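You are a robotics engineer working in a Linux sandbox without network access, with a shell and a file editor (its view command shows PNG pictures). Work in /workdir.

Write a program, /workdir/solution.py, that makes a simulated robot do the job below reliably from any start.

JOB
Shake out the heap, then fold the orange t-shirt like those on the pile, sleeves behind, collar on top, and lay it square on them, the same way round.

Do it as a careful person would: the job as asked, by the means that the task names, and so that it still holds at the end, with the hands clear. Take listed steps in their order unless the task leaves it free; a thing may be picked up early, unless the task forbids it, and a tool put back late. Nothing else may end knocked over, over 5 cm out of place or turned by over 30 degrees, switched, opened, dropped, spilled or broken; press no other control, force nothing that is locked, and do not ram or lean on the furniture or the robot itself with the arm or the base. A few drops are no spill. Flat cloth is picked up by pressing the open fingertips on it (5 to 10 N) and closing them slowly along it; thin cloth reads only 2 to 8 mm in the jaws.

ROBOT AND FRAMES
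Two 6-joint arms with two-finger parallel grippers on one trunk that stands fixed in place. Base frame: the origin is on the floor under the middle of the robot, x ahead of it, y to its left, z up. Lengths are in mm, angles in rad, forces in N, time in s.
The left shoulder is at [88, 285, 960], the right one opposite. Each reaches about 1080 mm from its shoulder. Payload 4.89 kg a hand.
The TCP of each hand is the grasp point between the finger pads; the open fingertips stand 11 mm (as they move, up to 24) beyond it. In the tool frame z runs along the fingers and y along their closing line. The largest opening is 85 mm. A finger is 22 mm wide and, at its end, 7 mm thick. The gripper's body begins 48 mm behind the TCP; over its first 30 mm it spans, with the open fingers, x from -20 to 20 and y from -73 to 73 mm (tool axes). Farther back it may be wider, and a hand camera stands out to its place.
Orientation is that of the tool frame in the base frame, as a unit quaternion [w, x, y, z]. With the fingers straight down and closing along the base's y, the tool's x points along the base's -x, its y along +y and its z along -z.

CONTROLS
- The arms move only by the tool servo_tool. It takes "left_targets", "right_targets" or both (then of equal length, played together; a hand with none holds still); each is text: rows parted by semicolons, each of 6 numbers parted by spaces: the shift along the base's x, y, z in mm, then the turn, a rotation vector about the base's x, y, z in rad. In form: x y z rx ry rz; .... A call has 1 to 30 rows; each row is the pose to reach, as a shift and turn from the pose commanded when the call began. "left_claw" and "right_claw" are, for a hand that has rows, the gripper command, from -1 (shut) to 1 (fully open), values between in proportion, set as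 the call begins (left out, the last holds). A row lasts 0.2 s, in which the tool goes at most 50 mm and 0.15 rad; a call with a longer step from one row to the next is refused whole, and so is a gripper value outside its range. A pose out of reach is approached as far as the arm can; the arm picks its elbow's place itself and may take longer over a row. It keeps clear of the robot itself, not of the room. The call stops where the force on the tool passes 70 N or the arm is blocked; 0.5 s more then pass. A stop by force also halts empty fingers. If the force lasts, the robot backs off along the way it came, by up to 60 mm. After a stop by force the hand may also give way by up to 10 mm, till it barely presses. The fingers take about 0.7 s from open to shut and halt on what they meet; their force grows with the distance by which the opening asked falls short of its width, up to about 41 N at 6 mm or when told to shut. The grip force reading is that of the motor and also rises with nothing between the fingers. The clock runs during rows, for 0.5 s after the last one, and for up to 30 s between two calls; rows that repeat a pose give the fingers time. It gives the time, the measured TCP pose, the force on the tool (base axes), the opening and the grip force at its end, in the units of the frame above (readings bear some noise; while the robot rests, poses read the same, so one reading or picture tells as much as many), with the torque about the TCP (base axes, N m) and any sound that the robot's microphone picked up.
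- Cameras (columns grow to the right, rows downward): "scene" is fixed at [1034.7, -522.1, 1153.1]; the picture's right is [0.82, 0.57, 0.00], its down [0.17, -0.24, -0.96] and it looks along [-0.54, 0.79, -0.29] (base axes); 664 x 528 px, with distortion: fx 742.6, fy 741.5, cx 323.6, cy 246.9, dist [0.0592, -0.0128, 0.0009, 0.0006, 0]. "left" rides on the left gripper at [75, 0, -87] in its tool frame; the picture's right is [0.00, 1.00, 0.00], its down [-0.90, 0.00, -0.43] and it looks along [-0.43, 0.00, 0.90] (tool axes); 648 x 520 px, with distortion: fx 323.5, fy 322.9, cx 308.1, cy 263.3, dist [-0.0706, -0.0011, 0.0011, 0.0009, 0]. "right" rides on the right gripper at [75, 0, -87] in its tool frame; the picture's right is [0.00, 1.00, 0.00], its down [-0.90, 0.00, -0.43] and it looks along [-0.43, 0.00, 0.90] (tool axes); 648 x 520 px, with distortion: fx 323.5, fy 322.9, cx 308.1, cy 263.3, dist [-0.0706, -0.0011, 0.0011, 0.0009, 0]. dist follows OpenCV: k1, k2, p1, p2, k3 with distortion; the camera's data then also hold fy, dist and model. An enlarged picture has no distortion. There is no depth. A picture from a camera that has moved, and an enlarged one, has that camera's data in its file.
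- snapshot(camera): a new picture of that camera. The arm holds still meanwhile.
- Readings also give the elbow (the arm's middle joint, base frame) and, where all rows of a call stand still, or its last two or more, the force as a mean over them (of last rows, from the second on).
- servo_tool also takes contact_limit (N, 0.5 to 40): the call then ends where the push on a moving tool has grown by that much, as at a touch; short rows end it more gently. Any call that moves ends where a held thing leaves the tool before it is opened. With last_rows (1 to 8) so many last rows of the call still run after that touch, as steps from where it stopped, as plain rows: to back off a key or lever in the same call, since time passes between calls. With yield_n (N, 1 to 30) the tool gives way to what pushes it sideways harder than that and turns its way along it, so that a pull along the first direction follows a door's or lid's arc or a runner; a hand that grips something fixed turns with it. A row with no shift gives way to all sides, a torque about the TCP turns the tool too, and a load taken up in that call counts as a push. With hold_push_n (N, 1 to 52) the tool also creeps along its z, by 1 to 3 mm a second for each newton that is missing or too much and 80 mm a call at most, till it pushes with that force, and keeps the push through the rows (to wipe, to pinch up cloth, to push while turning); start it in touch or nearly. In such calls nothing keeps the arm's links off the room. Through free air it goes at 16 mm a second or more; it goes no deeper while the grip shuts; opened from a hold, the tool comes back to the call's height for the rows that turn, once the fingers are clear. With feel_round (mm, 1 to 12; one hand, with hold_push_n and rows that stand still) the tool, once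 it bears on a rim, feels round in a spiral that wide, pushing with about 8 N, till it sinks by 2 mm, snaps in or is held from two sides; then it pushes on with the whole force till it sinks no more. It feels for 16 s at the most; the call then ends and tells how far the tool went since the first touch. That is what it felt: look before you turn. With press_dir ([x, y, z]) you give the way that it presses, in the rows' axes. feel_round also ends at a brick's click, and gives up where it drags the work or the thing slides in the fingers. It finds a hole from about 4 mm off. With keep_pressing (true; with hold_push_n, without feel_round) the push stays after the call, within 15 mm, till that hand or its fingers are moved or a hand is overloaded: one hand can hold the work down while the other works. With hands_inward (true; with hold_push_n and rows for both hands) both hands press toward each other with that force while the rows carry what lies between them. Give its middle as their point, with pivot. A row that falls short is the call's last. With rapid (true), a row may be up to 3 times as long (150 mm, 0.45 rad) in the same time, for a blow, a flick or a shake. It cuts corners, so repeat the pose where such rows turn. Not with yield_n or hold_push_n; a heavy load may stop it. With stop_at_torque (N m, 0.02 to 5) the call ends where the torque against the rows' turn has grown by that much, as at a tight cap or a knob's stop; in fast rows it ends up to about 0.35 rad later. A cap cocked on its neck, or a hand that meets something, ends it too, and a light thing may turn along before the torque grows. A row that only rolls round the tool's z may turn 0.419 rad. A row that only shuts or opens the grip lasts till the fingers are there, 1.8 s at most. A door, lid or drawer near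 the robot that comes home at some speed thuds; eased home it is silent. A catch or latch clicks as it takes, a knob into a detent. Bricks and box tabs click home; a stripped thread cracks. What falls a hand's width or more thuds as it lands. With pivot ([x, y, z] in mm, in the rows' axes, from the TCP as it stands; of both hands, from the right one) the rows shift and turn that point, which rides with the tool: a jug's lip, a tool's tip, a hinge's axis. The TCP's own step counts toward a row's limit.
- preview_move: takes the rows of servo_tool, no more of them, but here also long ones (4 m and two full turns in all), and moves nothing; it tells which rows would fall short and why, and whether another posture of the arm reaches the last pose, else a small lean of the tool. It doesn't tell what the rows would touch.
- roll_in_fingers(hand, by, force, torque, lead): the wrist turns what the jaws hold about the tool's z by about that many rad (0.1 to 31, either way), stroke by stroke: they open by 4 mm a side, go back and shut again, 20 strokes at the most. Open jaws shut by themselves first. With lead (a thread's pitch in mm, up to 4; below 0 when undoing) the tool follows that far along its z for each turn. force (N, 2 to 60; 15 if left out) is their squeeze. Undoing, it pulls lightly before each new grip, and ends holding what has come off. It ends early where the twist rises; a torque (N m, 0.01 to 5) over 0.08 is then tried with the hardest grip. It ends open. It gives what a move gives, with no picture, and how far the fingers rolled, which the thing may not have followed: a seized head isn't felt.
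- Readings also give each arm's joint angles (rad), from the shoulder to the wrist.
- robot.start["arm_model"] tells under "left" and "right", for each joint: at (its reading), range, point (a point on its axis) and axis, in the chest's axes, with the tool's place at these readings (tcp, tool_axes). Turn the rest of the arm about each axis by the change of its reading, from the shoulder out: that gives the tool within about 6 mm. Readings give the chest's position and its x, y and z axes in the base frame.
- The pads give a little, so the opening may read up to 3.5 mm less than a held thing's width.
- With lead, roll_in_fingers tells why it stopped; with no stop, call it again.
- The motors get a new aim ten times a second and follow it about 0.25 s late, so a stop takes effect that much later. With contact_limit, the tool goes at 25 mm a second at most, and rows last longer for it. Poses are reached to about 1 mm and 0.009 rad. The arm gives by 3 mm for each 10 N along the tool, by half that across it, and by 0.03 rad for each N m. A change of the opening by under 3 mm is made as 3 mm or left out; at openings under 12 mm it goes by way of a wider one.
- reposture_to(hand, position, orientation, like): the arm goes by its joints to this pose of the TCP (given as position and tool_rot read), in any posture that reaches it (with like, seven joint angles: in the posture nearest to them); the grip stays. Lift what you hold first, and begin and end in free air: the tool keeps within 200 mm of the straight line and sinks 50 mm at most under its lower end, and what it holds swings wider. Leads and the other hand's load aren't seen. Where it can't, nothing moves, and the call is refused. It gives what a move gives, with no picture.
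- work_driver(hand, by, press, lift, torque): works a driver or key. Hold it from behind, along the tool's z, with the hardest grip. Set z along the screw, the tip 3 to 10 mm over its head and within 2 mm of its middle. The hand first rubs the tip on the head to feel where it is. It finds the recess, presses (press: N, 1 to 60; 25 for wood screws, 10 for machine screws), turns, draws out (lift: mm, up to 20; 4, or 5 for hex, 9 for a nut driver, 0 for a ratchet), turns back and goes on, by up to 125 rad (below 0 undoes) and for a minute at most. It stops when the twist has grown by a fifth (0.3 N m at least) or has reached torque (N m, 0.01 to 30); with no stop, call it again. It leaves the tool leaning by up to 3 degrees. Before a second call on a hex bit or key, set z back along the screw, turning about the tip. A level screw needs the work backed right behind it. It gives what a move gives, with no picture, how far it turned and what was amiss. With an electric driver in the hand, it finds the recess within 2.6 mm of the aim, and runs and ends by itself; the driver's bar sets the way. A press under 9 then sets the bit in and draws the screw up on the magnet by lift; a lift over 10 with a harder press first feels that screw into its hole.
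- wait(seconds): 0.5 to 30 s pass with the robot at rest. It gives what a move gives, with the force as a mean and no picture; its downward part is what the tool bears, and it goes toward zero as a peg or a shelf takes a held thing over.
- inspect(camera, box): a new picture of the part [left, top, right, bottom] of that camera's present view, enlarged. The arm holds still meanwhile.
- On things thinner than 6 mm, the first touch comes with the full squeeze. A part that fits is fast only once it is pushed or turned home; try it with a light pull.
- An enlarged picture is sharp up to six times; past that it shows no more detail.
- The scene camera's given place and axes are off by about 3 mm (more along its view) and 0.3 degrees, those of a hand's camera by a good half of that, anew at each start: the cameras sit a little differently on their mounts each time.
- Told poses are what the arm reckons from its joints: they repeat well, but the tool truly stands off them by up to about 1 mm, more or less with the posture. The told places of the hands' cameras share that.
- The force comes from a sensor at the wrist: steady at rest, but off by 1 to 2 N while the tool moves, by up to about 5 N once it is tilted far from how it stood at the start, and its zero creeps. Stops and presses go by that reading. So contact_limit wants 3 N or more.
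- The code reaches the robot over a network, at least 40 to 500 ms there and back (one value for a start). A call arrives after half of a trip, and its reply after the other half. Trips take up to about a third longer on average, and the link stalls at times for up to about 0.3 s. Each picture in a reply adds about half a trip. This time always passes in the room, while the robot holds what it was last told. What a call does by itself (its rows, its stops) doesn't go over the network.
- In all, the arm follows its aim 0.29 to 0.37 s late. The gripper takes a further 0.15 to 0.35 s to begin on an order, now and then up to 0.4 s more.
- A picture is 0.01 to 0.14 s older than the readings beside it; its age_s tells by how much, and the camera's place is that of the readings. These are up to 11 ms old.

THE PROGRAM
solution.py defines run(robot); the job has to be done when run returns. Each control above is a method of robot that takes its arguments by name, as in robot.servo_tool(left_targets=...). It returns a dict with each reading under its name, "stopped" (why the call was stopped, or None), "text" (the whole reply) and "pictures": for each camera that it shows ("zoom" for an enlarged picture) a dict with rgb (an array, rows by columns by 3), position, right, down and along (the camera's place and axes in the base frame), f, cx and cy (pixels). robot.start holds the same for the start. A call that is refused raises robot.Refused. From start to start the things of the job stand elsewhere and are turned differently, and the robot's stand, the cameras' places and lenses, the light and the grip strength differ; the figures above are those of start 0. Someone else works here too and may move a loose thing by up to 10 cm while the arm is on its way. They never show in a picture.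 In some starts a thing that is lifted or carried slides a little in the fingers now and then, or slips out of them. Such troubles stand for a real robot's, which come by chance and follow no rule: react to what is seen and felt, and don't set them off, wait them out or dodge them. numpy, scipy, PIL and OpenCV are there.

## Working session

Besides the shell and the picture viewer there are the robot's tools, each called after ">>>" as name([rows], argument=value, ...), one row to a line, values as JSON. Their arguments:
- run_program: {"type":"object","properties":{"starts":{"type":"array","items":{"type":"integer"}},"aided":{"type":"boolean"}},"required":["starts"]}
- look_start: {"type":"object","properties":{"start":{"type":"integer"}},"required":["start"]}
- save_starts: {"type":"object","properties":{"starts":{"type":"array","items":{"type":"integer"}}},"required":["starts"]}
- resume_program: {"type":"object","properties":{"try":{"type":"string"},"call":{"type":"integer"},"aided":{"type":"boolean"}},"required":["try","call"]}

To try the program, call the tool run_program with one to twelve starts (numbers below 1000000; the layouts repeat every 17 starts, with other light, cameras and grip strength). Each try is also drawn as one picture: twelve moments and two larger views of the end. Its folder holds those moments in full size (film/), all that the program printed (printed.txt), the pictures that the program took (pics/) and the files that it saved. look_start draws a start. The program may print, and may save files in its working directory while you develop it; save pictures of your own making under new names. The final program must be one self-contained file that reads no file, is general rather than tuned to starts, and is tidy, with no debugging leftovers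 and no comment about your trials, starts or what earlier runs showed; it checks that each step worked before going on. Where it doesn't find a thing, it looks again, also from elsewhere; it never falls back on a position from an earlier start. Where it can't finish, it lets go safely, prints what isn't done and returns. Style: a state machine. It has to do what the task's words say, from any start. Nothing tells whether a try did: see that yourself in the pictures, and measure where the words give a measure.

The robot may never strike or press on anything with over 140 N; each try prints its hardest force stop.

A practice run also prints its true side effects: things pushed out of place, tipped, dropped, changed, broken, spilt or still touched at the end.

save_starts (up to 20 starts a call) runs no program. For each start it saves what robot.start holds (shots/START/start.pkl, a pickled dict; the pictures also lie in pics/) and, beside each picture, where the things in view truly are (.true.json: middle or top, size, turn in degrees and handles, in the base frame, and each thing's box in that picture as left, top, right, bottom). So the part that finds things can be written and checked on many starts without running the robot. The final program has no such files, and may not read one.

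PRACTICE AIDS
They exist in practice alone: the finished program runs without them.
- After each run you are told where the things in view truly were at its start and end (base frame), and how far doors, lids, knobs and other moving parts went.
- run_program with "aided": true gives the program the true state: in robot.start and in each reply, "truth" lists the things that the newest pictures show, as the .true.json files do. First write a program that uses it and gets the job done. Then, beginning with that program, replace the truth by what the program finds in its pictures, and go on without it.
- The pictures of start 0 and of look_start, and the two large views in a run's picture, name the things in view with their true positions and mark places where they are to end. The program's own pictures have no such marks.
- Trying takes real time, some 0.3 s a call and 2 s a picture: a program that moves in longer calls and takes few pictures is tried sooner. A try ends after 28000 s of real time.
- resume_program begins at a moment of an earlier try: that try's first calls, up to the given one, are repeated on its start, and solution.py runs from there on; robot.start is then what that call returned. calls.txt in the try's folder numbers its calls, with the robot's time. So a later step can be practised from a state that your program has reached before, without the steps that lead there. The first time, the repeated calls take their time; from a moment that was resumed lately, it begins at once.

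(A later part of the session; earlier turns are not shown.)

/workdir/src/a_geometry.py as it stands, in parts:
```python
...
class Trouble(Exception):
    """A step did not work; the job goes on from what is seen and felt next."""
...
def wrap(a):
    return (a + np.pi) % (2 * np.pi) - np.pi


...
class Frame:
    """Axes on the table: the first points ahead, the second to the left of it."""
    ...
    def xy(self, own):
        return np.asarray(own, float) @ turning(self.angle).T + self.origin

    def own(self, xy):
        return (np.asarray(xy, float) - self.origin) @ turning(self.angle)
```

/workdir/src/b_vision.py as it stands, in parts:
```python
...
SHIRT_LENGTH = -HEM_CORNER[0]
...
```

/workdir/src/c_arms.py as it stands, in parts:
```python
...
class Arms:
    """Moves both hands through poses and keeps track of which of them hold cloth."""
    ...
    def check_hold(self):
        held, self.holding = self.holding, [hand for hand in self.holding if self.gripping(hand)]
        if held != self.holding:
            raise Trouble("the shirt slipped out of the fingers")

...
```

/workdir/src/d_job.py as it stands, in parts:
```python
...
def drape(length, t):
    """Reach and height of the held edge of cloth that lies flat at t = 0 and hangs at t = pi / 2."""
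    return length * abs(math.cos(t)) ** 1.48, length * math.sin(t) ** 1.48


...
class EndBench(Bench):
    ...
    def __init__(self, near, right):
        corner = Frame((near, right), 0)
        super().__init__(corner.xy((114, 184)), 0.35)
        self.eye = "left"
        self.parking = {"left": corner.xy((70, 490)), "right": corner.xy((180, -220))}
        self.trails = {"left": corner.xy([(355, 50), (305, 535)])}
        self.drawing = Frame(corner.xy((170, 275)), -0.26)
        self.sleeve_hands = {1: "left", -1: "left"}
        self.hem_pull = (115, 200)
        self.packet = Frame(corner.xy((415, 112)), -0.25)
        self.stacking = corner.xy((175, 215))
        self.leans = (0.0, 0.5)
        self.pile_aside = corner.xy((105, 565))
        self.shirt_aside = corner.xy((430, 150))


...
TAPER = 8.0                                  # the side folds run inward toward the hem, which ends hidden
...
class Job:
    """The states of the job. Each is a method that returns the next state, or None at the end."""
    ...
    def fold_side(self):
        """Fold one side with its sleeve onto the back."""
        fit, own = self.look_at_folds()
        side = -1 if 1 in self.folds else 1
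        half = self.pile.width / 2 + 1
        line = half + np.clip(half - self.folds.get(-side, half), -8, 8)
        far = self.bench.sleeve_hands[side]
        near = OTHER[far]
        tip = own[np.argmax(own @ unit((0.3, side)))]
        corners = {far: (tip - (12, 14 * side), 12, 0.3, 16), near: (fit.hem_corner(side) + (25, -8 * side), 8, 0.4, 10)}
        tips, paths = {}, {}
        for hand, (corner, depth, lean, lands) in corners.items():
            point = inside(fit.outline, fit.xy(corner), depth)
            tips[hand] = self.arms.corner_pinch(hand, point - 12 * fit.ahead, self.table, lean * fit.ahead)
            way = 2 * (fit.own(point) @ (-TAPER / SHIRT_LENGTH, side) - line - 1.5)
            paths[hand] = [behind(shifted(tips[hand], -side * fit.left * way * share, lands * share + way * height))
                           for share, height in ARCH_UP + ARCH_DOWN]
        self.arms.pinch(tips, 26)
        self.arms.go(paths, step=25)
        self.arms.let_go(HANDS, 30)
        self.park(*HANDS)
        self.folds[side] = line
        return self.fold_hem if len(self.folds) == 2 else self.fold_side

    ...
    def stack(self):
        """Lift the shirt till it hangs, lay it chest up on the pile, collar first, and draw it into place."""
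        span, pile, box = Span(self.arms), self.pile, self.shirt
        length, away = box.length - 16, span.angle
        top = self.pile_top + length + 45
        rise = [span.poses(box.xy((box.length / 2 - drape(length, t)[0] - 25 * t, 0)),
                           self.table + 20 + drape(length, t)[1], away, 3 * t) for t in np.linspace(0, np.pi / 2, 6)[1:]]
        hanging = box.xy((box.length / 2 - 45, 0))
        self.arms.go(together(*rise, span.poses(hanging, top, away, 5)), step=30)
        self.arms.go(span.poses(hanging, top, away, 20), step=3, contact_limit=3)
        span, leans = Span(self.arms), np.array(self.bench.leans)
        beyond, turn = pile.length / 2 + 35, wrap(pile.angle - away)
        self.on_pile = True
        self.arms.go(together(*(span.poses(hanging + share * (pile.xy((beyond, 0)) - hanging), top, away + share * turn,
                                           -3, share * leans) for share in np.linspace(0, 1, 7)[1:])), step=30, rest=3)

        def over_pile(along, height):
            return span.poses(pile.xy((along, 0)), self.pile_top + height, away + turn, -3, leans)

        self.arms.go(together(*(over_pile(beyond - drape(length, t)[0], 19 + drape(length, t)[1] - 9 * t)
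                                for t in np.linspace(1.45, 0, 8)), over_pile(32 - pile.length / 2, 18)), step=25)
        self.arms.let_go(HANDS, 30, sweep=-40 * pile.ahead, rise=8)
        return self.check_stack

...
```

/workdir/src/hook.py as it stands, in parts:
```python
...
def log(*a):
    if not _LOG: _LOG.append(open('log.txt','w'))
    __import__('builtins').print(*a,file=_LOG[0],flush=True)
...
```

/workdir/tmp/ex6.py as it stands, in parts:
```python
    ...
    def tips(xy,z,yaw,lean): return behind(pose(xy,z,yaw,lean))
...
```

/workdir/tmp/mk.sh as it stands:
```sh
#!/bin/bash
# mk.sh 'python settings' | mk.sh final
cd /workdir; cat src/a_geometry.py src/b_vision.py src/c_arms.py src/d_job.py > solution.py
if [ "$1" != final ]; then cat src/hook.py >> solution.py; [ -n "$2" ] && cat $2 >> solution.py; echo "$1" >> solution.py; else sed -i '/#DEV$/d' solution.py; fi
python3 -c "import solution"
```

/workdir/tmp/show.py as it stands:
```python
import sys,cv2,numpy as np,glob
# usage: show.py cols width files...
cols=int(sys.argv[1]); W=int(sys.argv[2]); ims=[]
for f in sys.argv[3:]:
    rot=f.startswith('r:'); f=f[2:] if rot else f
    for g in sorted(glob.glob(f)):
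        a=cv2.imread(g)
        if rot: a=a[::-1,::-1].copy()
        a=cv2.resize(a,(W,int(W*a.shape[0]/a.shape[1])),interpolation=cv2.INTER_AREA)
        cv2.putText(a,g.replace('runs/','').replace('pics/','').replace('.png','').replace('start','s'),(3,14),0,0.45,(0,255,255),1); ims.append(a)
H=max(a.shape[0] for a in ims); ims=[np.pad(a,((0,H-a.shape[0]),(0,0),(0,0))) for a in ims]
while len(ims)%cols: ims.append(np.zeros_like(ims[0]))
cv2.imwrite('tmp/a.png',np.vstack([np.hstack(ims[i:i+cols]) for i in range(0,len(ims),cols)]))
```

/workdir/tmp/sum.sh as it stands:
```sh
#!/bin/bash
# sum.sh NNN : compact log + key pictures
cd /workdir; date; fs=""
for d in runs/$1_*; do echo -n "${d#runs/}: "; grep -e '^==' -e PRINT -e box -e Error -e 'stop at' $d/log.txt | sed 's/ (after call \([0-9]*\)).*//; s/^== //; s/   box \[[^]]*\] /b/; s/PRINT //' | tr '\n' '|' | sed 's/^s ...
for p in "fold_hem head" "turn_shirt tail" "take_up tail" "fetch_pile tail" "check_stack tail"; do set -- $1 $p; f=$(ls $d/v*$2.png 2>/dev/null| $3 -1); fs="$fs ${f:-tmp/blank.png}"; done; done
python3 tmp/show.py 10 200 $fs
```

View /workdir/tmp/a.png

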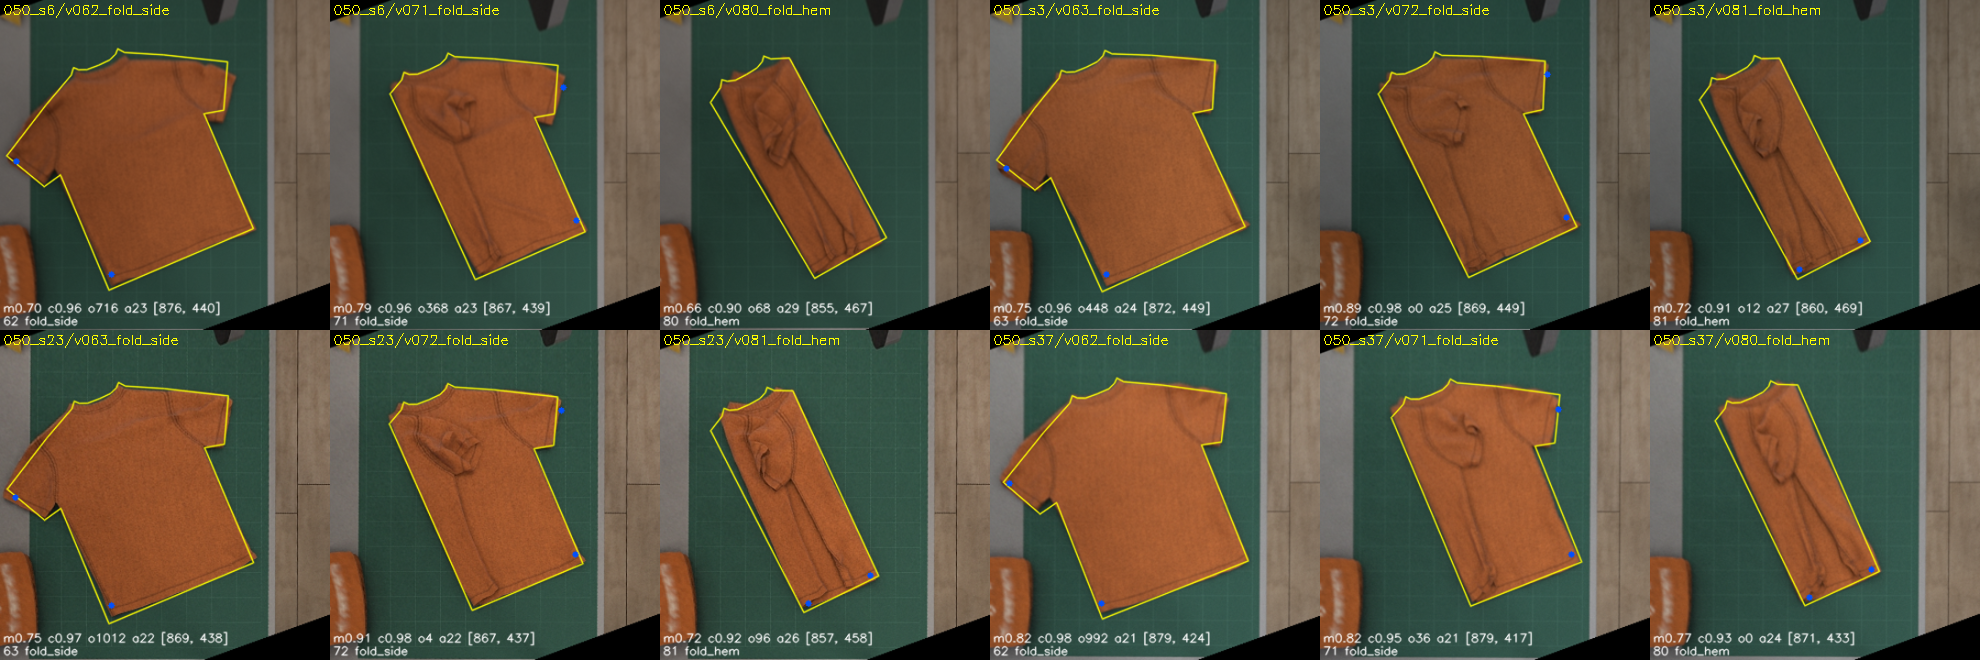

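```bash
cd /workdir && for s in 23 3 40; do echo "# $s"; sed -n '/== take_up/,/== check_stack/p' runs/050_start$s/log.txt | sed 's/(.* hand): the force on the tool changed by as much as was a[s]*/TOUCH/' | grep -v '^==' | cut -c1-150; done; ls runs/050_start23/film
```

```text
# 23
112 r853 t280  L[744, 255, 1050] y1.57 l0.27 F[-1, 0, 1] w85.1 R[516, -128, 949] y0.35 l0.00 F[0, 0, 0] w84.8
   box [747, 206] [208, 165] a158.1 out3
114 r859 t287  L[853, 240, 824] y-1.95 l0.21 F[0, 0, 1] w50.4 R[803, 110, 824] y1.18 l0.01 F[0, 0, 0] w50.0
115 r863 t289  L[854, 241, 762] y-1.95 l0.20 F[-1, 0, 3] w50.4 R[804, 110, 762] y1.19 l0.00 F[0, 0, 1] w50.0
116 r872 t290  L[854, 241, 760] y-1.95 l0.20 F[0, 0, 4] w50.4 R[804, 110, 760] y1.19 l0.00 F[0, 0, 4] w50.0
117 r906 t293  L[855, 240, 760] y-1.95 l0.20 F[0, 0, 7] w6.8 R[804, 110, 762] y1.19 l0.01 F[-1, 0, 7] w7.9
118 r936 t297  L[718, 295, 1028] y-1.95 l0.00 F[-1, -1, -1] w6.8 R[666, 160, 1025] y1.19 l0.00 F[1, 1, -1] w7.6
119 r946 t298 TOUCH L[720, 298, 1029] y-1.95 l0.01 F[-1, -2, 0] w6.8 R[665, 157, 1029] y1.19 l0.00 F[2, 3, 0] w7.6
120 r989 t305  L[417, 436, 1030] y0.16 l0.01 F[2, 0, 0] w6.5 R[563, 444, 1026] y3.30 l0.63 F[0, -1, 0] w7.2
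121 r1026 t309  L[454, 212, 813] y0.16 l0.01 F[2, 2, 2] w6.5 R[602, 226, 810] y3.30 l0.50 F[-1, 0, 1] w7.6
122 r1038 t310  L[454, 212, 812] y0.16 l0.00 F[0, 1, 1] w30.4 R[602, 226, 809] y3.30 l0.50 F[1, 0, 0] w30.4
123 r1047 t312  L[461, 173, 882] y0.16 l0.04 F[0, 0, 0] w30.4 R[609, 187, 879] y3.30 l0.50 F[1, -1, 0] w30.4
# 3
112 r871 t286  L[747, 261, 1051] y1.57 l0.26 F[0, 1, 1] w85.3 R[516, -124, 950] y0.35 l0.00 F[0, -1, 0] w85.3
   box [747, 213] [219, 166] a155.3 out2
114 r876 t294  L[860, 239, 826] y-2.00 l0.20 F[0, 1, 1] w50.4 R[804, 111, 824] y1.13 l0.00 F[1, -1, 0] w50.4
115 r881 t295  L[860, 240, 764] y-2.00 l0.20 F[0, 1, 3] w50.4 R[804, 112, 764] y1.14 l0.01 F[1, 0, 1] w50.4
116 r889 t296  L[860, 240, 762] y-2.00 l0.20 F[0, 0, 5] w50.4 R[804, 112, 760] y1.14 l0.01 F[0, 0, 3] w50.4
117 r912 t299  L[860, 240, 762] y-2.00 l0.20 F[0, 0, 6] w6.8 R[805, 112, 762] y1.14 l0.01 F[1, -1, 7] w6.5
118 r964 t303  L[716, 306, 1041] y-2.00 l0.00 F[0, -2, -1] w6.5 R[660, 174, 1039] y1.14 l0.00 F[2, 1, 0] w6.5
119 r985 t305 TOUCH L[718, 307, 1042] y-2.00 l0.00 F[-1, -2, 0] w6.0 R[659, 171, 1041] y1.14 l0.00 F[2, 2, -1] w6.5
120 r1030 t310  L[440, 452, 1043] y-0.02 l0.01 F[2, 0, 0] w5.2 R[583, 437, 1038] y3.12 l0.64 F[0, -2, -1] w6.5
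121 r1066 t314  L[440, 228, 814] y-0.01 l0.00 F[2, 1, 2] w5.2 R[587, 217, 811] y3.13 l0.51 F[0, 0, 0] w6.5
122 r1076 t316  L[440, 228, 814] y-0.01 l0.00 F[0, 0, 0] w30.4 R[587, 217, 811] y3.13 l0.50 F[2, -1, 0] w30.4
123 r1083 t318  L[440, 190, 884] y-0.01 l0.08 F[0, 0, 1] w30.4 R[587, 177, 881] y3.13 l0.50 F[1, -1, 0] w30.4
# 40
111 r793 t260  L[747, 253, 1051] y1.58 l0.27 F[0, 0, 0] w85.2 R[516, -128, 950] y0.35 l0.00 F[0, 1, 0] w85.2
   box [747, 203] [215, 179] a159.4 out3
113 r798 t268  L[856, 239, 824] y-1.93 l0.20 F[0, 0, 0] w50.4 R[808, 108, 825] y1.21 l0.02 F[-1, 0, 0] w50.4
114 r802 t269  L[856, 240, 763] y-1.93 l0.21 F[0, 0, 3] w50.4 R[809, 107, 763] y1.21 l0.00 F[0, 1, 0] w50.4
115 r814 t270  L[856, 240, 762] y-1.93 l0.20 F[1, 1, 5] w50.4 R[809, 107, 759] y1.21 l0.00 F[0, 0, 6] w50.9
116 r872 t276  L[855, 239, 762] y-1.93 l0.20 F[-1, 0, 7] w5.3 R[810, 108, 762] y1.21 l0.01 F[-2, 1, 7] w7.9
117 r905 t280  L[712, 293, 1035] y-1.93 l0.01 F[-1, -1, 0] w5.3 R[664, 157, 1034] y1.21 l0.00 F[1, 2, 0] w7.9
118 r916 t281 TOUCH L[714, 297, 1037] y-1.93 l0.01 F[-1, -3, 0] w5.3 R[664, 154, 1036] y1.21 l0.00 F[1, 3, -1] w7.9
119 r953 t287  L[416, 435, 1038] y0.15 l0.01 F[2, 0, 0] w4.8 R[561, 445, 1034] y3.29 l0.63 F[-1, 0, -1] w7.7
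120 r986 t291  L[453, 214, 813] y0.15 l0.01 F[1, 1, 2] w4.8 R[601, 227, 810] y3.30 l0.50 F[-1, 1, 0] w7.7
121 r995 t293  L[453, 214, 812] y0.15 l0.00 F[0, 0, 1] w30.0 R[602, 227, 809] y3.30 l0.50 F[0, 0, -1] w29.5
122 r1002 t294  L[460, 175, 883] y0.15 l0.04 F[0, 0, 0] w30.0 R[608, 188, 879] y3.30 l0.50 F[0, 0, -2] w29.5
00_0s.png
01_21s.png
02_39s.png
03_58s.png
04_79s.png
05_101s.png
06_128s.png
07_156s.png
08_189s.png
09_226s.png
10_274s.png
11_318s.png
```

View /workdir/runs/050_start23/film.png

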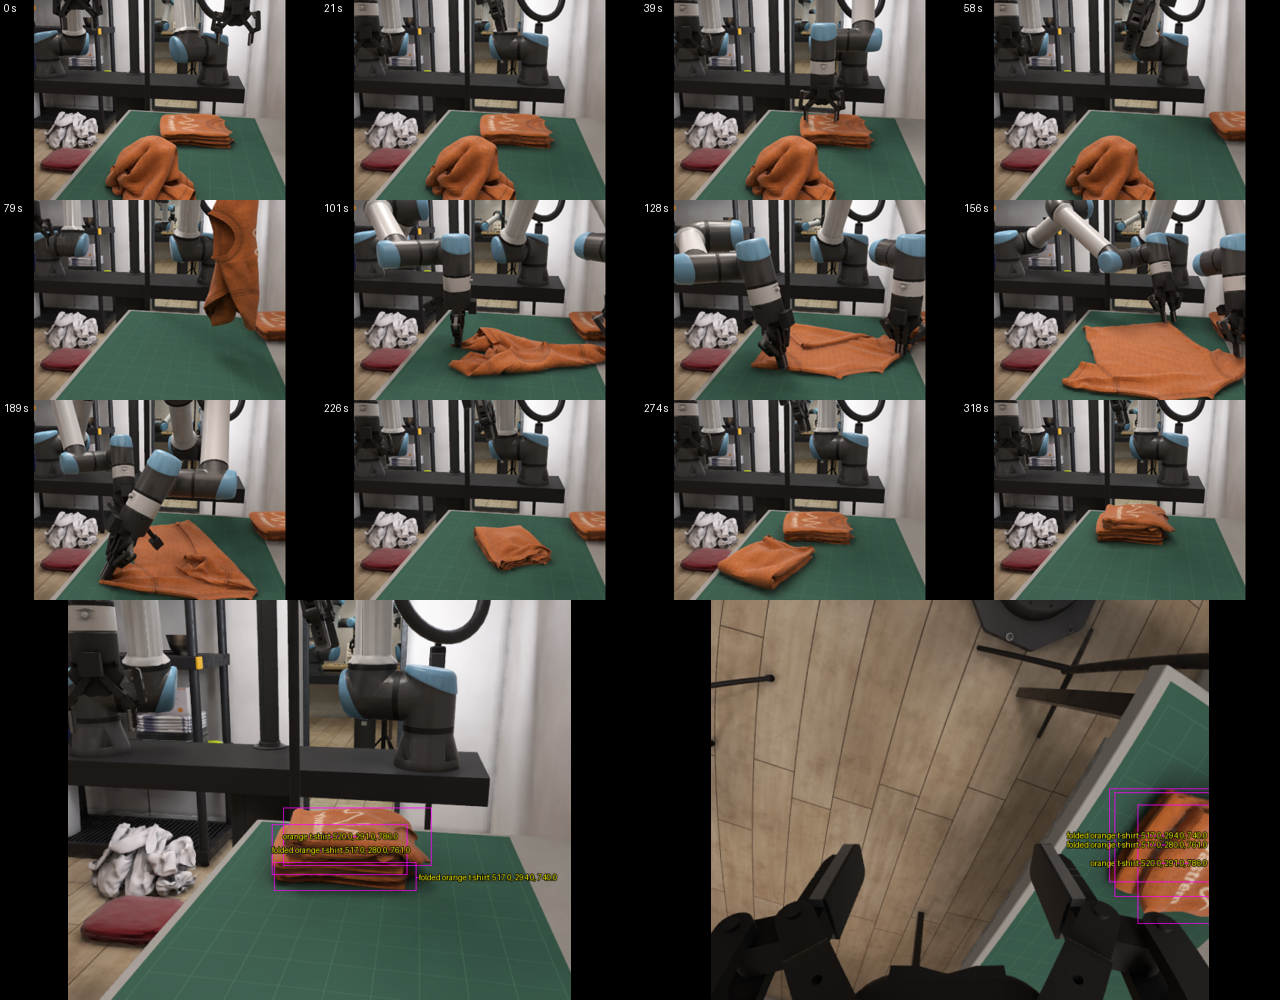

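```bash
cd /workdir && python3 - <<'E'
p='src/d_job.py'; s=open(p).read()
def rep(a,b):
    global s
    assert s.count(a)==1,(s.count(a),a); s=s.replace(a,b)
rep('''            way = 2 * (fit.own(point) @ (-TAPER / SHIRT_LENGTH, side) - line - 1.5)
''','''            # A pinch that closes along the fold takes up cloth as the flap turns over round it.
            taken_up = 3 + 34 * math.sin(tips[hand][3] - fit.angle) ** 2
            way = 2 * (fit.own(point) @ (-TAPER / SHIRT_LENGTH, side) - line) - taken_up
''')
rep("Frame(corner.xy((415, 112)), -0.25)","Frame(corner.xy((432, 118)), -0.18)")
rep("beyond, turn = pile.length / 2 + 35, wrap(pile.angle - away)","end, turn = 32 - pile.length / 2, wrap(pile.angle - away)\n        beyond = end + length + 21")
rep('''19 + drape(length, t)[1] - 9 * t)
                                for t in np.linspace(1.45, 0, 8)), over_pile(32 - pile.length / 2, 18)), step=25)''','''22 + drape(length, t)[1] - 11 * t)
                                for t in np.linspace(1.45, 0, 8)), over_pile(end, 22)), step=25)''')
rep("sweep=-40 * pile.ahead, rise=8)","sweep=-40 * pile.ahead, rise=5)")
open(p,'w').write(s)
E
cat > tmp/fault.py <<'E'
_F={'n':0,'fired':False}
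FAULTS=[('check',0,''),('stack',3,'left'),('check',0,''),('stack',3,'right'),('stack',1,'right'),('check',0,''),('shake_out',3,'any'),('fold_hem',5,'left')]
def _fault(a):
    if 'f' not in _F:
        _F['f']=FAULTS[int(a.robot.start['pictures']['left']['rgb'].sum())%len(FAULTS)]; log('PRINT FAULT',_F['f'])
    return _F['f']
_play2=Arms.play
def _pl2(self,*a,**k):
    r=_play2(self,*a,**k); st,n,hand=_fault(self)
    if _STATE[0]==st and not _F['fired']:
        _F['n']+=1
        if _F['n']==n and self.holding:
            _F['fired']=True; hand=self.holding[0] if hand=='any' else hand
            for c in (-0.2,-1): self.reading=self.robot.servo_tool(**{hand+'_targets':'0 0 0 0 0 0;'*5+'0 0 0 0 0 0',hand+'_claw':c})
            self.check_hold()
    return r
Arms.play=_pl2
_cs=Job.check_stack
def check_stack(self):
    r=_cs(self)
    if _fault(self.arms)[0]=='check' and not _F['fired'] and r is None:
        _F['fired']=True; raise Trouble('forced redo')
    if _fault(self.arms)[0]=='check' and not _F['fired'] and int(self.table*10)%2:
        _F['fired']=True; raise Trouble('forced redo')
    return r
Job.check_stack=check_stack
E
tmp/mk.sh "STOP={'recover':3}; LIMIT=820" tmp/fault.py
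```

```text
(no output)
```

>>> run_program(starts=[54,57,71,74,81,83,84,86,87,89,90,92])

```text
start 54: the program ran to its end; ended at 842 s after 350 calls; force stops 0; side effects: merch pile was pushed out of place; picture: runs/051_start54/film.png
truly, at the start (base frame, mm): orange t-shirt middle [828.0, 271.0, 762.0], its own corners (two of the hem, then the upper outer ends) [[822.0, 192.0, 731.0], [824.0, 265.0, 731.0], [933.0, 306.0, 731.0], [744.0, 228.0, 731.0]], the middle of its top edge [863.0, 351.0, 735.0], 21% lying open; folded orange t-shirt middle [552.0, 276.0, 761.0], turned 0.0 degrees; folded orange t-shirt middle [561.0, 286.0, 740.0], turned -2.0 degrees
truly, at the end (base frame, mm): orange t-shirt middle [580.0, 323.0, 738.0], its own corners (two of the hem, then the upper outer ends) [[686.0, 413.0, 732.0], [565.0, 603.0, 742.0], [732.0, 347.0, 736.0], [597.0, 113.0, 735.0]], the middle of its top edge [564.0, 154.0, 742.0], 52% lying open; folded orange t-shirt middle [438.0, 656.0, 761.0], turned 0.0 degrees; folded orange t-shirt middle [446.0, 666.0, 740.0], turned -2.0 degrees

start 57: the program ran to its end; ended at 129 s after 58 calls; force stops 0; side effects: merch tee on the floor; picture: runs/051_start57/film.png
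truly, at the start (base frame, mm): orange t-shirt middle [834.0, 276.0, 762.0], its own corners (two of the hem, then the upper outer ends) [[848.0, 198.0, 731.0], [832.0, 269.0, 731.0], [927.0, 337.0, 731.0], [764.0, 213.0, 731.0]], the middle of its top edge [847.0, 362.0, 735.0], 21% lying open; folded orange t-shirt middle [527.0, 359.0, 761.0], turned 10.0 degrees; folded orange t-shirt middle [527.0, 373.0, 740.0], turned 7.0 degrees
truly, at the end (base frame, mm): orange t-shirt middle [684.0, 12.0, 22.0], its own corners (two of the hem, then the upper outer ends) [[638.0, 179.0, 10.0], [762.0, 65.0, 2.0], [706.0, -15.0, 8.0], [660.0, -92.0, 1.0]], the middle of its top edge [811.0, 19.0, 22.0], 30% lying open; folded orange t-shirt middle [530.0, 357.0, 761.0], turned 9.0 degrees; folded orange t-shirt middle [529.0, 370.0, 740.0], turned 7.0 degrees

start 71: the program ran to its end; ended at 830 s after 284 calls; force stops 0; side effects: merch pile was pushed out of place; picture: runs/051_start71/film.png
truly, at the start (base frame, mm): orange t-shirt middle [828.0, 271.0, 762.0], its own corners (two of the hem, then the upper outer ends) [[822.0, 192.0, 731.0], [824.0, 265.0, 731.0], [933.0, 306.0, 731.0], [744.0, 228.0, 731.0]], the middle of its top edge [863.0, 351.0, 735.0], 21% lying open; folded orange t-shirt middle [552.0, 276.0, 761.0], turned 0.0 degrees; folded orange t-shirt middle [561.0, 286.0, 740.0], turned -2.0 degrees
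truly, at the end (base frame, mm): orange t-shirt middle [671.0, 355.0, 733.0], its own corners (two of the hem, then the upper outer ends) [[504.0, 158.0, 733.0], [410.0, 448.0, 742.0], [691.0, 595.0, 745.0], [834.0, 147.0, 732.0]], the middle of its top edge [862.0, 403.0, 732.0], 94% lying open; folded orange t-shirt middle [439.0, 655.0, 761.0], turned 1.0 degrees; folded orange t-shirt middle [446.0, 666.0, 740.0], turned -1.0 degrees; duster middle [1063.0, 632.0, 747.0], its own corners [[946.0, 591.0, 732.0], [1021.0, 640.0, 731.0], [1157.0, 683.0, 731.0], [997.0, 651.0, 733.0]], 22% lying open

start 74: the program ran to its end; ended at 835 s after 313 calls; force stops 0; side effects: merch pile was pushed out of place; merch tee is still touched; picture: runs/051_start74/film.png
truly, at the start (base frame, mm): orange t-shirt middle [834.0, 276.0, 762.0], its own corners (two of the hem, then the upper outer ends) [[848.0, 198.0, 731.0], [832.0, 269.0, 731.0], [927.0, 336.0, 731.0], [764.0, 213.0, 731.0]], the middle of its top edge [848.0, 362.0, 735.0], 21% lying open; folded orange t-shirt middle [527.0, 359.0, 761.0], turned 10.0 degrees; folded orange t-shirt middle [527.0, 373.0, 740.0], turned 7.0 degrees
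truly, at the end (base frame, mm): orange t-shirt middle [686.0, 405.0, 747.0], its own corners (two of the hem, then the upper outer ends) [[610.0, 629.0, 735.0], [683.0, 436.0, 735.0], [741.0, 267.0, 731.0], [670.0, 406.0, 731.0]], the middle of its top edge [690.0, 239.0, 746.0], 32% lying open; folded orange t-shirt middle [445.0, 666.0, 740.0], turned 7.0 degrees; folded orange t-shirt middle [442.0, 665.0, 761.0], turned 9.0 degrees; duster middle [1063.0, 632.0, 747.0], its own corners [[946.0, 591.0, 732.0], [1021.0, 640.0, 731.0], [1157.0, 683.0, 731.0], [997.0, 651.0, 733.0]], 22% lying open

start 81: the program ran to its end; ended at 829 s after 324 calls; force stops 0; side effects: merch tee is still touched; picture: runs/051_start81/film.png
truly, at the start (base frame, mm): orange t-shirt middle [850.0, 177.0, 762.0], its own corners (two of the hem, then the upper outer ends) [[771.0, 171.0, 731.0], [843.0, 181.0, 731.0], [902.0, 80.0, 731.0], [793.0, 253.0, 731.0]], the middle of its top edge [934.0, 157.0, 735.0], 20% lying open; folded orange t-shirt middle [911.0, 458.0, 761.0], turned -82.0 degrees; folded orange t-shirt middle [924.0, 457.0, 740.0], turned -85.0 degrees
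truly, at the end (base frame, mm): orange t-shirt middle [756.0, 99.0, 748.0], its own corners (two of the hem, then the upper outer ends) [[752.0, -20.0, 743.0], [774.0, -12.0, 739.0], [801.0, 40.0, 731.0], [752.0, 117.0, 791.0]], the middle of its top edge [780.0, 234.0, 740.0], 32% lying open; folded orange t-shirt middle [911.0, 458.0, 761.0], turned -82.0 degrees; folded orange t-shirt middle [924.0, 457.0, 740.0], turned -85.0 degrees

start 83: the program ran to its end; ended at 451 s after 189 calls; force stops 0; side effects: none; picture: runs/051_start83/film.png
truly, at the start (base frame, mm): orange t-shirt middle [824.0, 155.0, 762.0], its own corners (two of the hem, then the upper outer ends) [[748.0, 133.0, 731.0], [817.0, 157.0, 731.0], [894.0, 69.0, 731.0], [753.0, 218.0, 731.0]], the middle of its top edge [911.0, 151.0, 735.0], 20% lying open; folded orange t-shirt middle [850.0, 516.0, 761.0], turned -76.0 degrees; folded orange t-shirt middle [863.0, 518.0, 740.0], turned -78.0 degrees
truly, at the end (base frame, mm): orange t-shirt middle [839.0, 519.0, 784.0], its own corners (two of the hem, then the upper outer ends) [[929.0, 578.0, 773.0], [946.0, 491.0, 778.0], [838.0, 559.0, 784.0], [887.0, 492.0, 779.0]], the middle of its top edge [955.0, 533.0, 773.0], 27% lying open; folded orange t-shirt middle [853.0, 522.0, 761.0], turned -76.0 degrees; folded orange t-shirt middle [867.0, 523.0, 740.0], turned -79.0 degrees

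start 84: the program ran to its end; ended at 833 s after 340 calls; force stops 0; side effects: merch tee is still touched; picture: runs/051_start84/film.png
truly, at the start (base frame, mm): orange t-shirt middle [765.0, 200.0, 762.0], its own corners (two of the hem, then the upper outer ends) [[690.0, 228.0, 731.0], [760.0, 206.0, 731.0], [770.0, 90.0, 731.0], [746.0, 293.0, 731.0]], the middle of its top edge [832.0, 145.0, 735.0], 20% lying open; folded orange t-shirt middle [772.0, 463.0, 761.0], turned -72.0 degrees; folded orange t-shirt middle [785.0, 463.0, 740.0], turned -74.0 degrees
truly, at the end (base frame, mm): orange t-shirt middle [701.0, 9.0, 746.0], its own corners (two of the hem, then the upper outer ends) [[733.0, -232.0, 750.0], [783.0, -57.0, 732.0], [763.0, 137.0, 731.0], [663.0, 83.0, 753.0]], the middle of its top edge [664.0, 153.0, 758.0], 38% lying open; folded orange t-shirt middle [772.0, 473.0, 761.0], turned -71.0 degrees; folded orange t-shirt middle [785.0, 472.0, 740.0], turned -74.0 degrees; duster middle [1132.0, -63.0, 747.0], its own corners [[1091.0, 54.0, 732.0], [1140.0, -21.0, 731.0], [1183.0, -157.0, 731.0], [1151.0, 3.0, 733.0]], 22% lying open

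start 86: the program ran to its end; ended at 830 s after 334 calls; force stops 0; side effects: none; picture: runs/051_start86/film.png
truly, at the start (base frame, mm): orange t-shirt middle [843.0, 281.0, 762.0], its own corners (two of the hem, then the upper outer ends) [[769.0, 310.0, 731.0], [838.0, 287.0, 731.0], [847.0, 171.0, 731.0], [825.0, 374.0, 731.0]], the middle of its top edge [909.0, 225.0, 735.0], 20% lying open
truly, at the end (base frame, mm): orange t-shirt middle [679.0, 36.0, 737.0], its own corners (two of the hem, then the upper outer ends) [[615.0, -220.0, 732.0], [733.0, 1.0, 733.0], [616.0, 288.0, 737.0], [863.0, -99.0, 733.0]], the middle of its top edge [792.0, 151.0, 732.0], 60% lying open; folded orange t-shirt middle [845.0, 570.0, 761.0], turned -90.0 degrees; folded orange t-shirt middle [855.0, 561.0, 740.0], turned -93.0 degrees

start 87: the program ran to its end; ended at 458 s after 178 calls; force stops 0; side effects: merch tee is still touched; picture: runs/051_start87/film.png
truly, at the start (base frame, mm): orange t-shirt middle [774.0, 120.0, 762.0], its own corners (two of the hem, then the upper outer ends) [[696.0, 136.0, 731.0], [769.0, 125.0, 731.0], [797.0, 12.0, 731.0], [740.0, 209.0, 731.0]], the middle of its top edge [850.0, 77.0, 735.0], 21% lying open; folded orange t-shirt middle [807.0, 433.0, 761.0], turned -72.0 degrees; folded orange t-shirt middle [821.0, 433.0, 740.0], turned -75.0 degrees
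truly, at the end (base frame, mm): orange t-shirt middle [709.0, 109.0, 740.0], its own corners (two of the hem, then the upper outer ends) [[772.0, 2.0, 755.0], [734.0, 99.0, 771.0], [706.0, 64.0, 747.0], [561.0, -43.0, 726.0]], the middle of its top edge [801.0, 16.0, 733.0], 40% lying open; folded orange t-shirt middle [808.0, 441.0, 761.0], turned -72.0 degrees; folded orange t-shirt middle [821.0, 441.0, 740.0], turned -74.0 degrees

start 89: the program ran to its end; ended at 484 s after 195 calls; force stops 0; side effects: none; picture: runs/051_start89/film.png
truly, at the start (base frame, mm): orange t-shirt middle [825.0, 194.0, 762.0], its own corners (two of the hem, then the upper outer ends) [[748.0, 212.0, 731.0], [820.0, 199.0, 731.0], [846.0, 86.0, 731.0], [794.0, 283.0, 731.0]], the middle of its top edge [900.0, 149.0, 735.0], 21% lying open; folded orange t-shirt middle [898.0, 483.0, 761.0], turned -65.0 degrees; folded orange t-shirt middle [910.0, 478.0, 740.0], turned -67.0 degrees
truly, at the end (base frame, mm): orange t-shirt middle [886.0, 476.0, 786.0], its own corners (two of the hem, then the upper outer ends) [[964.0, 560.0, 776.0], [977.0, 457.0, 780.0], [900.0, 522.0, 785.0], [903.0, 470.0, 777.0]], the middle of its top edge [992.0, 537.0, 773.0], 28% lying open; folded orange t-shirt middle [895.0, 477.0, 761.0], turned -65.0 degrees; folded orange t-shirt middle [907.0, 472.0, 740.0], turned -67.0 degrees

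start 90: the program ran to its end; ended at 779 s after 331 calls; force stops 0; side effects: none; picture: runs/051_start90/film.png
truly, at the start (base frame, mm): orange t-shirt middle [792.0, 167.0, 762.0], its own corners (two of the hem, then the upper outer ends) [[713.0, 172.0, 731.0], [786.0, 171.0, 731.0], [829.0, 63.0, 731.0], [747.0, 250.0, 731.0]], the middle of its top edge [873.0, 134.0, 735.0], 21% lying open; folded orange t-shirt middle [861.0, 427.0, 761.0], turned -86.0 degrees; folded orange t-shirt middle [875.0, 422.0, 740.0], turned -88.0 degrees
truly, at the end (base frame, mm): orange t-shirt middle [849.0, 427.0, 784.0], its own corners (two of the hem, then the upper outer ends) [[944.0, 489.0, 780.0], [955.0, 387.0, 775.0], [862.0, 461.0, 789.0], [878.0, 388.0, 784.0]], the middle of its top edge [970.0, 435.0, 773.0], 28% lying open; folded orange t-shirt middle [858.0, 423.0, 761.0], turned -86.0 degrees; folded orange t-shirt middle [872.0, 419.0, 740.0], turned -89.0 degrees

start 92: the program ran to its end; ended at 821 s after 339 calls; force stops 0; side effects: none; picture: runs/051_start92/film.png
truly, at the start (base frame, mm): orange t-shirt middle [826.0, 234.0, 762.0], its own corners (two of the hem, then the upper outer ends) [[747.0, 229.0, 731.0], [819.0, 238.0, 731.0], [876.0, 136.0, 731.0], [770.0, 311.0, 731.0]], the middle of its top edge [910.0, 212.0, 735.0], 21% lying open; folded orange t-shirt middle [854.0, 571.0, 761.0], turned -122.0 degrees; folded orange t-shirt middle [856.0, 564.0, 740.0], turned -125.0 degrees
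truly, at the end (base frame, mm): orange t-shirt middle [847.0, 579.0, 785.0], its own corners (two of the hem, then the upper outer ends) [[952.0, 590.0, 787.0], [890.0, 485.0, 777.0], [891.0, 577.0, 777.0], [847.0, 566.0, 776.0]], the middle of its top edge [946.0, 516.0, 773.0], 29% lying open; folded orange t-shirt middle [852.0, 574.0, 761.0], turned -124.0 degrees; folded orange t-shirt middle [854.0, 566.0, 740.0], turned -126.0 degrees
```

```bash
cd /workdir && tmp/sum.sh 051 | sed 's/survey|b[^|]*|measure|b[^|]*|b[^|]*|//; s/fold_side|fold_side|fold_hem/FFH/g; s/|b\[/ [/g'; grep -H -e leant -e clearance runs/051_*/log.txt | cut -c1-150 | head -20
```

```text
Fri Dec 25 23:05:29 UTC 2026
051_start54: survey|FAULT ('shake_out', 3, 'any') [219, 178] a90.0 out0|measure [218, 176] a90.4 out4 [218, 176] a90.3 out4|make_room [218, 176] a90.3 out4|make_room [220, 178] a90.3 out4|find_end|pick_up|shake_out|shake_out: the shirt slipped out of the fingers|recover|judge|find_end|PSDJ|S|find_end|PSDJ|find_end|pick_up|shake_out|draw_out|draw_out: the shirt slipped out of the fingers|recover|shake_out|draw_out|judge|find_end|PSDJ|S|FFH|collar 410 [[410.0, 83.0], [410.0, -94.0]]|turn_shirt [207, 174] a25.3 out3|turn_shirt [206, 175] a161.8 out3|fetch_pile [220, 178] a90.2 out4|fetch_pile [219, 176] a90.4 out4|take_up [207, 175] a161.8 out3|stack|check_stack [222, 194] a89.1 out8|print at -35 -8|return_stack|check_stack [223, 198] a88.1 out7|print at -38 -13|check_stack: the shirt does not lie neatly on the pile|recover|clear_pile|put_aside|clear_pile|make_room [218, 178] a90.0 out3|make_room [220, 178] a90.5 out4|find_end|PSDJ|find_end|PSDJ|PSDJ|PSDJ|stop at judge|t842
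051_start57: survey|FAULT ('shake_out', 3, 'any') [219, 178] a99.1 out0|measure [219, 179] a99.8 out4 [222, 179] a100.0 out4|make_room [221, 179] a100.0 out3|make_room [221, 179] a99.3 out4|find_end|pick_up|shake_out|shake_out: the shirt slipped out of the fingers|recover|judge|survey|Not done: the shirt is not folded or laid on the pile (the mat, the pile or the shirt is not in sight).|t129
051_start71: survey|FAULT ('check', 0, '') [219, 178] a90.4 out0|measure [220, 178] a90.7 out3 [220, 178] a90.6 out4|make_room [220, 178] a90.4 out4|make_room [221, 180] a90.5 out4|find_end|PSDJ|S|FFH|collar 410 [[412.0, 99.0], [413.0, -79.0]]|turn_shirt [214, 177] a28.8 out5|turn_shirt [216, 177] a158.2 out4|turn_shirt [216, 177] a167.2 out4|fetch_pile [221, 180] a90.3 out4|fetch_pile [220, 178] a90.3 out4|take_up [215, 177] a166.9 out4|stack|check_stack [227, 195] a94.2 out3|print at -46 3|return_stack|check_stack [224, 194] a96.2 out4|print at -45 3|check_stack: forced redo|recover|clear_pile|put_aside|clear_pile|make_room [221, 179] a91.6 out3|make_room [222, 178] a91.9 out4|find_end|PSDJ|find_end|PSDJ|PSDJ|find_end|PSDJ|PSDJ|S|stop at judge|t830
051_start74: survey|FAULT ('check', 0, '') [219, 178] a98.7 out0|measure [219, 177] a99.6 out4 [219, 177] a99.6 out3|make_room [219, 177] a99.8 out4|make_room [221, 179] a98.4 out4|find_end|PSDJ|PSDJ|PSDJ|S|FFH|collar 409 [[410.0, 93.0], [414.0, -77.0]]|turn_shirt [218, 179] a21.4 out3|turn_shirt [216, 178] a161.6 out3|fetch_pile [221, 179] a98.4 out4|fetch_pile [219, 178] a98.7 out4|take_up [216, 177] a161.6 out4|stack|check_stack [228, 201] a100.7 out18|print at -34 -2|check_stack: the shirt does not lie neatly on the pile|recover|clear_pile|put_aside|clear_pile|make_room [220, 178] a98.5 out4|make_room [222, 179] a98.1 out4|find_end|PSDJ|find_end|PSDJ|find_end|PSDJ|PSDJ|find_end|PSDJ|find_end|pick_up|shake_out|draw_out|stop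 at draw_out|t835
051_start81: survey|FAULT ('stack', 3, 'right') [219, 178] a7.8 out0|measure [220, 178] a8.6 out4 [220, 178] a8.5 out3|make_room|find_end|PSDJ|find_end|pick_up|shake_out|draw_out|shake_out|draw_out|judge|find_end|PSDJ|find_end|PSDJ|find_end|PSDJ|find_end|PSDJ|find_end|find_end: a place is out of the left hand's reach|recover|judge|find_end|survey [219, 178] a7.8 out0|make_room|find_end|pick_up|shake_out|draw_out|shake_out|draw_out|judge|find_end|pick_up|shake_out|draw_out|shake_out|draw_out|judge|find_end|pick_up|shake_out|draw_out|shake_out|draw_out|judge|find_end|PSDJ|find_end|pick_up|shake_out|draw_out|stop at draw_out|t829
051_start83: survey|FAULT ('shake_out', 3, 'any') [219, 178] a13.8 out0|measure [220, 180] a14.3 out3 [220, 179] a14.7 out3|make_room|find_end|pick_up|shake_out|shake_out: the shirt slipped out of the fingers|recover|judge|find_end|pick_up|shake_out|draw_out|shake_out|draw_out|judge|PSDJ|PSDJ|S|FFH|collar 411 [[403.0, 81.0], [408.0, -96.0]]|turn_shirt [216, 174] a-6.1 out3|turn_shirt [215, 174] a-176.5 out1|fetch_pile [221, 179] a14.6 out4|fetch_pile [222, 179] a14.5 out3|take_up [215, 174] a-176.4 out2|stack|check_stack [223, 192] a13.7 out4|print at -38 6|return_stack|check_stack [226, 190] a13.6 out4|print at -42 6|Done: the shirt lies folded on the pile.|t451
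051_start84: survey|FAULT ('stack', 1, 'right') [219, 178] a18.3 out0|measure [220, 178] a18.4 out3 [221, 178] a18.6 out4|make_room|find_end|PSDJ|PSDJ|find_end|PSDJ|PSDJ|PSDJ|find_end|PSDJ|S|PSDJ|S|FFH|collar 412 [[406.0, 89.0], [404.0, -83.0]]|turn_shirt [214, 172] a4.4 out2|turn_shirt [212, 173] a173.6 out2|fetch_pile [220, 178] a18.3 out3|fetch_pile [221, 178] a18.6 out3|take_up [212, 173] a173.6 out3|stack|stack: the shirt slipped out of the fingers|recover|put_aside|clear_pile|make_room [220, 178] a18.6 out3|make_room [219, 178] a18.7 out5|find_end|PSDJ|find_end|PSDJ|PSDJ|pick_up|shake_out|draw_out|stop at draw_out|t833
051_start86: survey|FAULT ('check', 0, '') [219, 178] a1.1 out0|measure [174, 176] a0.4 out44 [220, 178] a0.3 out2|make_room|find_end|PSDJ|PSDJ|PSDJ|PSDJ|pick_up|shake_out|draw_out|draw_out: the trailing corner is out of reach|recover|shake_out|draw_out|judge|PSDJ|PSDJ|S|FFH|collar 413 [[404.0, 88.0], [404.0, -88.0]]|turn_shirt [215, 177] a-2.5 out3|turn_shirt [217, 177] a-171.8 out3|fetch_pile [220, 178] a0.3 out4|fetch_pile [218, 178] a-0.0 out2|take_up [217, 177] a-171.5 out2|stack|check_stack [219, 198] a2.5 out2|print at -45 -2|check_stack: forced redo|recover|clear_pile|put_aside|clear_pile|make_room [220, 178] a0.2 out2|make_room [217, 178] a-0.1 out3|find_end|pick_up|shake_out|draw_out|shake_out|draw_out|judge|S|PSDJ|stop at judge|t830
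051_start87: survey|FAULT ('check', 0, '') [219, 178] a18.3 out0|measure [222, 179] a18.4 out4 [222, 180] a18.3 out4|make_room|find_end|PSDJ|PSDJ|S|FFH|collar 409 [[396.0, 104.0], [400.0, -71.0]]|turn_shirt [224, 174] a0.9 out3|turn_shirt [227, 173] a170.8 out3|fetch_pile [222, 180] a18.2 out3|fetch_pile [222, 180] a18.8 out3|take_up [226, 173] a170.2 out3|stack|check_stack [220, 192] a19.8 out3|print at -53 3|check_stack: the shirt does not lie neatly on the pile|recover|clear_pile|put_aside|clear_pile|make_room [222, 180] a18.7 out3|make_room [222, 180] a18.9 out3|find_end|pick_up|shake_out|draw_out|draw_out: the trailing corner is out of reach|recover|shake_out|draw_out|draw_out: the trailing corner is out of reach|recover|shake_out|draw_out|draw_out: the trailing corner is out of reach|recover|stop at recover|t458
051_start89: survey|FAULT ('fold_hem', 5, 'left') [219, 178] a25.5 out0|measure [221, 179] a25.6 out3 [222, 179] a25.6 out3|make_room|find_end|PSDJ|PSDJ|S|FFH|fold_hem: the shirt slipped out of the fingers|recover|shake_out|draw_out|judge|S|FFH|collar 414 [[411.0, 95.0], [409.0, -80.0]]|turn_shirt [218, 175] a8.3 out3|turn_shirt [220, 174] a170.6 out6|fetch_pile [221, 179] a25.6 out3|fetch_pile [222, 180] a26.3 out3|take_up [220, 175] a170.1 out5|stack|check_stack [231, 186] a27.3 out5|print at -42 0|return_stack|check_stack [233, 183] a27.7 out8|print at -41 3|Done: the shirt lies folded on the pile.|t484
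051_start90: survey|FAULT ('check', 0, '') [219, 178] a3.8 out0|measure [221, 179] a4.6 out4 [221, 178] a4.5 out4|make_room|find_end|PSDJ|PSDJ|S|PSDJ|S|FFH|collar 412 [[404.0, 97.0], [412.0, -80.0]]|turn_shirt [213, 175] a-4.5 out2|turn_shirt [213, 174] a-175.0 out3|fetch_pile [221, 179] a4.5 out4|fetch_pile [221, 178] a4.5 out4|take_up [214, 175] a-174.9 out3|stack|check_stack [225, 187] a2.9 out4|print at -39 9|check_stack: forced redo|recover|clear_pile|put_aside|clear_pile|make_room [221, 179] a4.6 out3|make_room [221, 179] a4.6 out4|find_end|pick_up|shake_out|draw_out|shake_out|draw_out|judge|PSDJ|S|FFH|collar 413 [[408.0, 91.0], [407.0, -89.0]]|turn_shirt [211, 178] a0.4 out2|turn_shirt [213, 178] a172.0 out2|fetch_pile [221, 179] a4.7 out3|fetch_pile [221, 179] a4.9 out3|take_up [212, 178] a172.1 out2|stack|check_stack [225, 192] a4.7 out2|print at -43 -3|return_stack|check_stack [227, 189] a4.8 out3|print at -43 0|Done: the shirt lies folded on the pile.|t779
051_start92: survey|FAULT ('stack', 1, 'right') [219, 178] a-29.2 out0|measure [221, 178] a-31.9 out4 [221, 178] a-31.9 out4|make_room|find_end|PSDJ|PSDJ|S|FFH|collar 411 [[407.0, 76.0], [406.0, -88.0]]|turn_shirt [217, 168] a-2.8 out3|turn_shirt [217, 168] a-170.3 out2|fetch_pile [222, 179] a-31.8 out4|fetch_pile [220, 179] a-31.9 out3|take_up [217, 168] a-170.2 out2|stack|stack: the shirt slipped out of the fingers|recover|put_aside|clear_pile|make_room [221, 179] a-31.7 out4|make_room [220, 179] a-32.0 out5|find_end|pick_up|shake_out|draw_out|shake_out|draw_out|judge|S|PSDJ|find_end|PSDJ|PSDJ|S|FFH|collar 412 [[413.0, 88.0], [405.0, -90.0]]|turn_shirt [211, 178] a10.2 out3|turn_shirt [212, 178] a169.6 out4|fetch_pile [221, 179] a-32.0 out4|fetch_pile [221, 179] a-32.4 out3|take_up [212, 178] a169.7 out4|stack|check_stack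 [229, 197] a-29.4 out5|print at -39 -14|return_stack|check_stack [230, 195] a-30.3 out6|print at -40 -11|Done: the shirt lies folded on the pile.|t821
```

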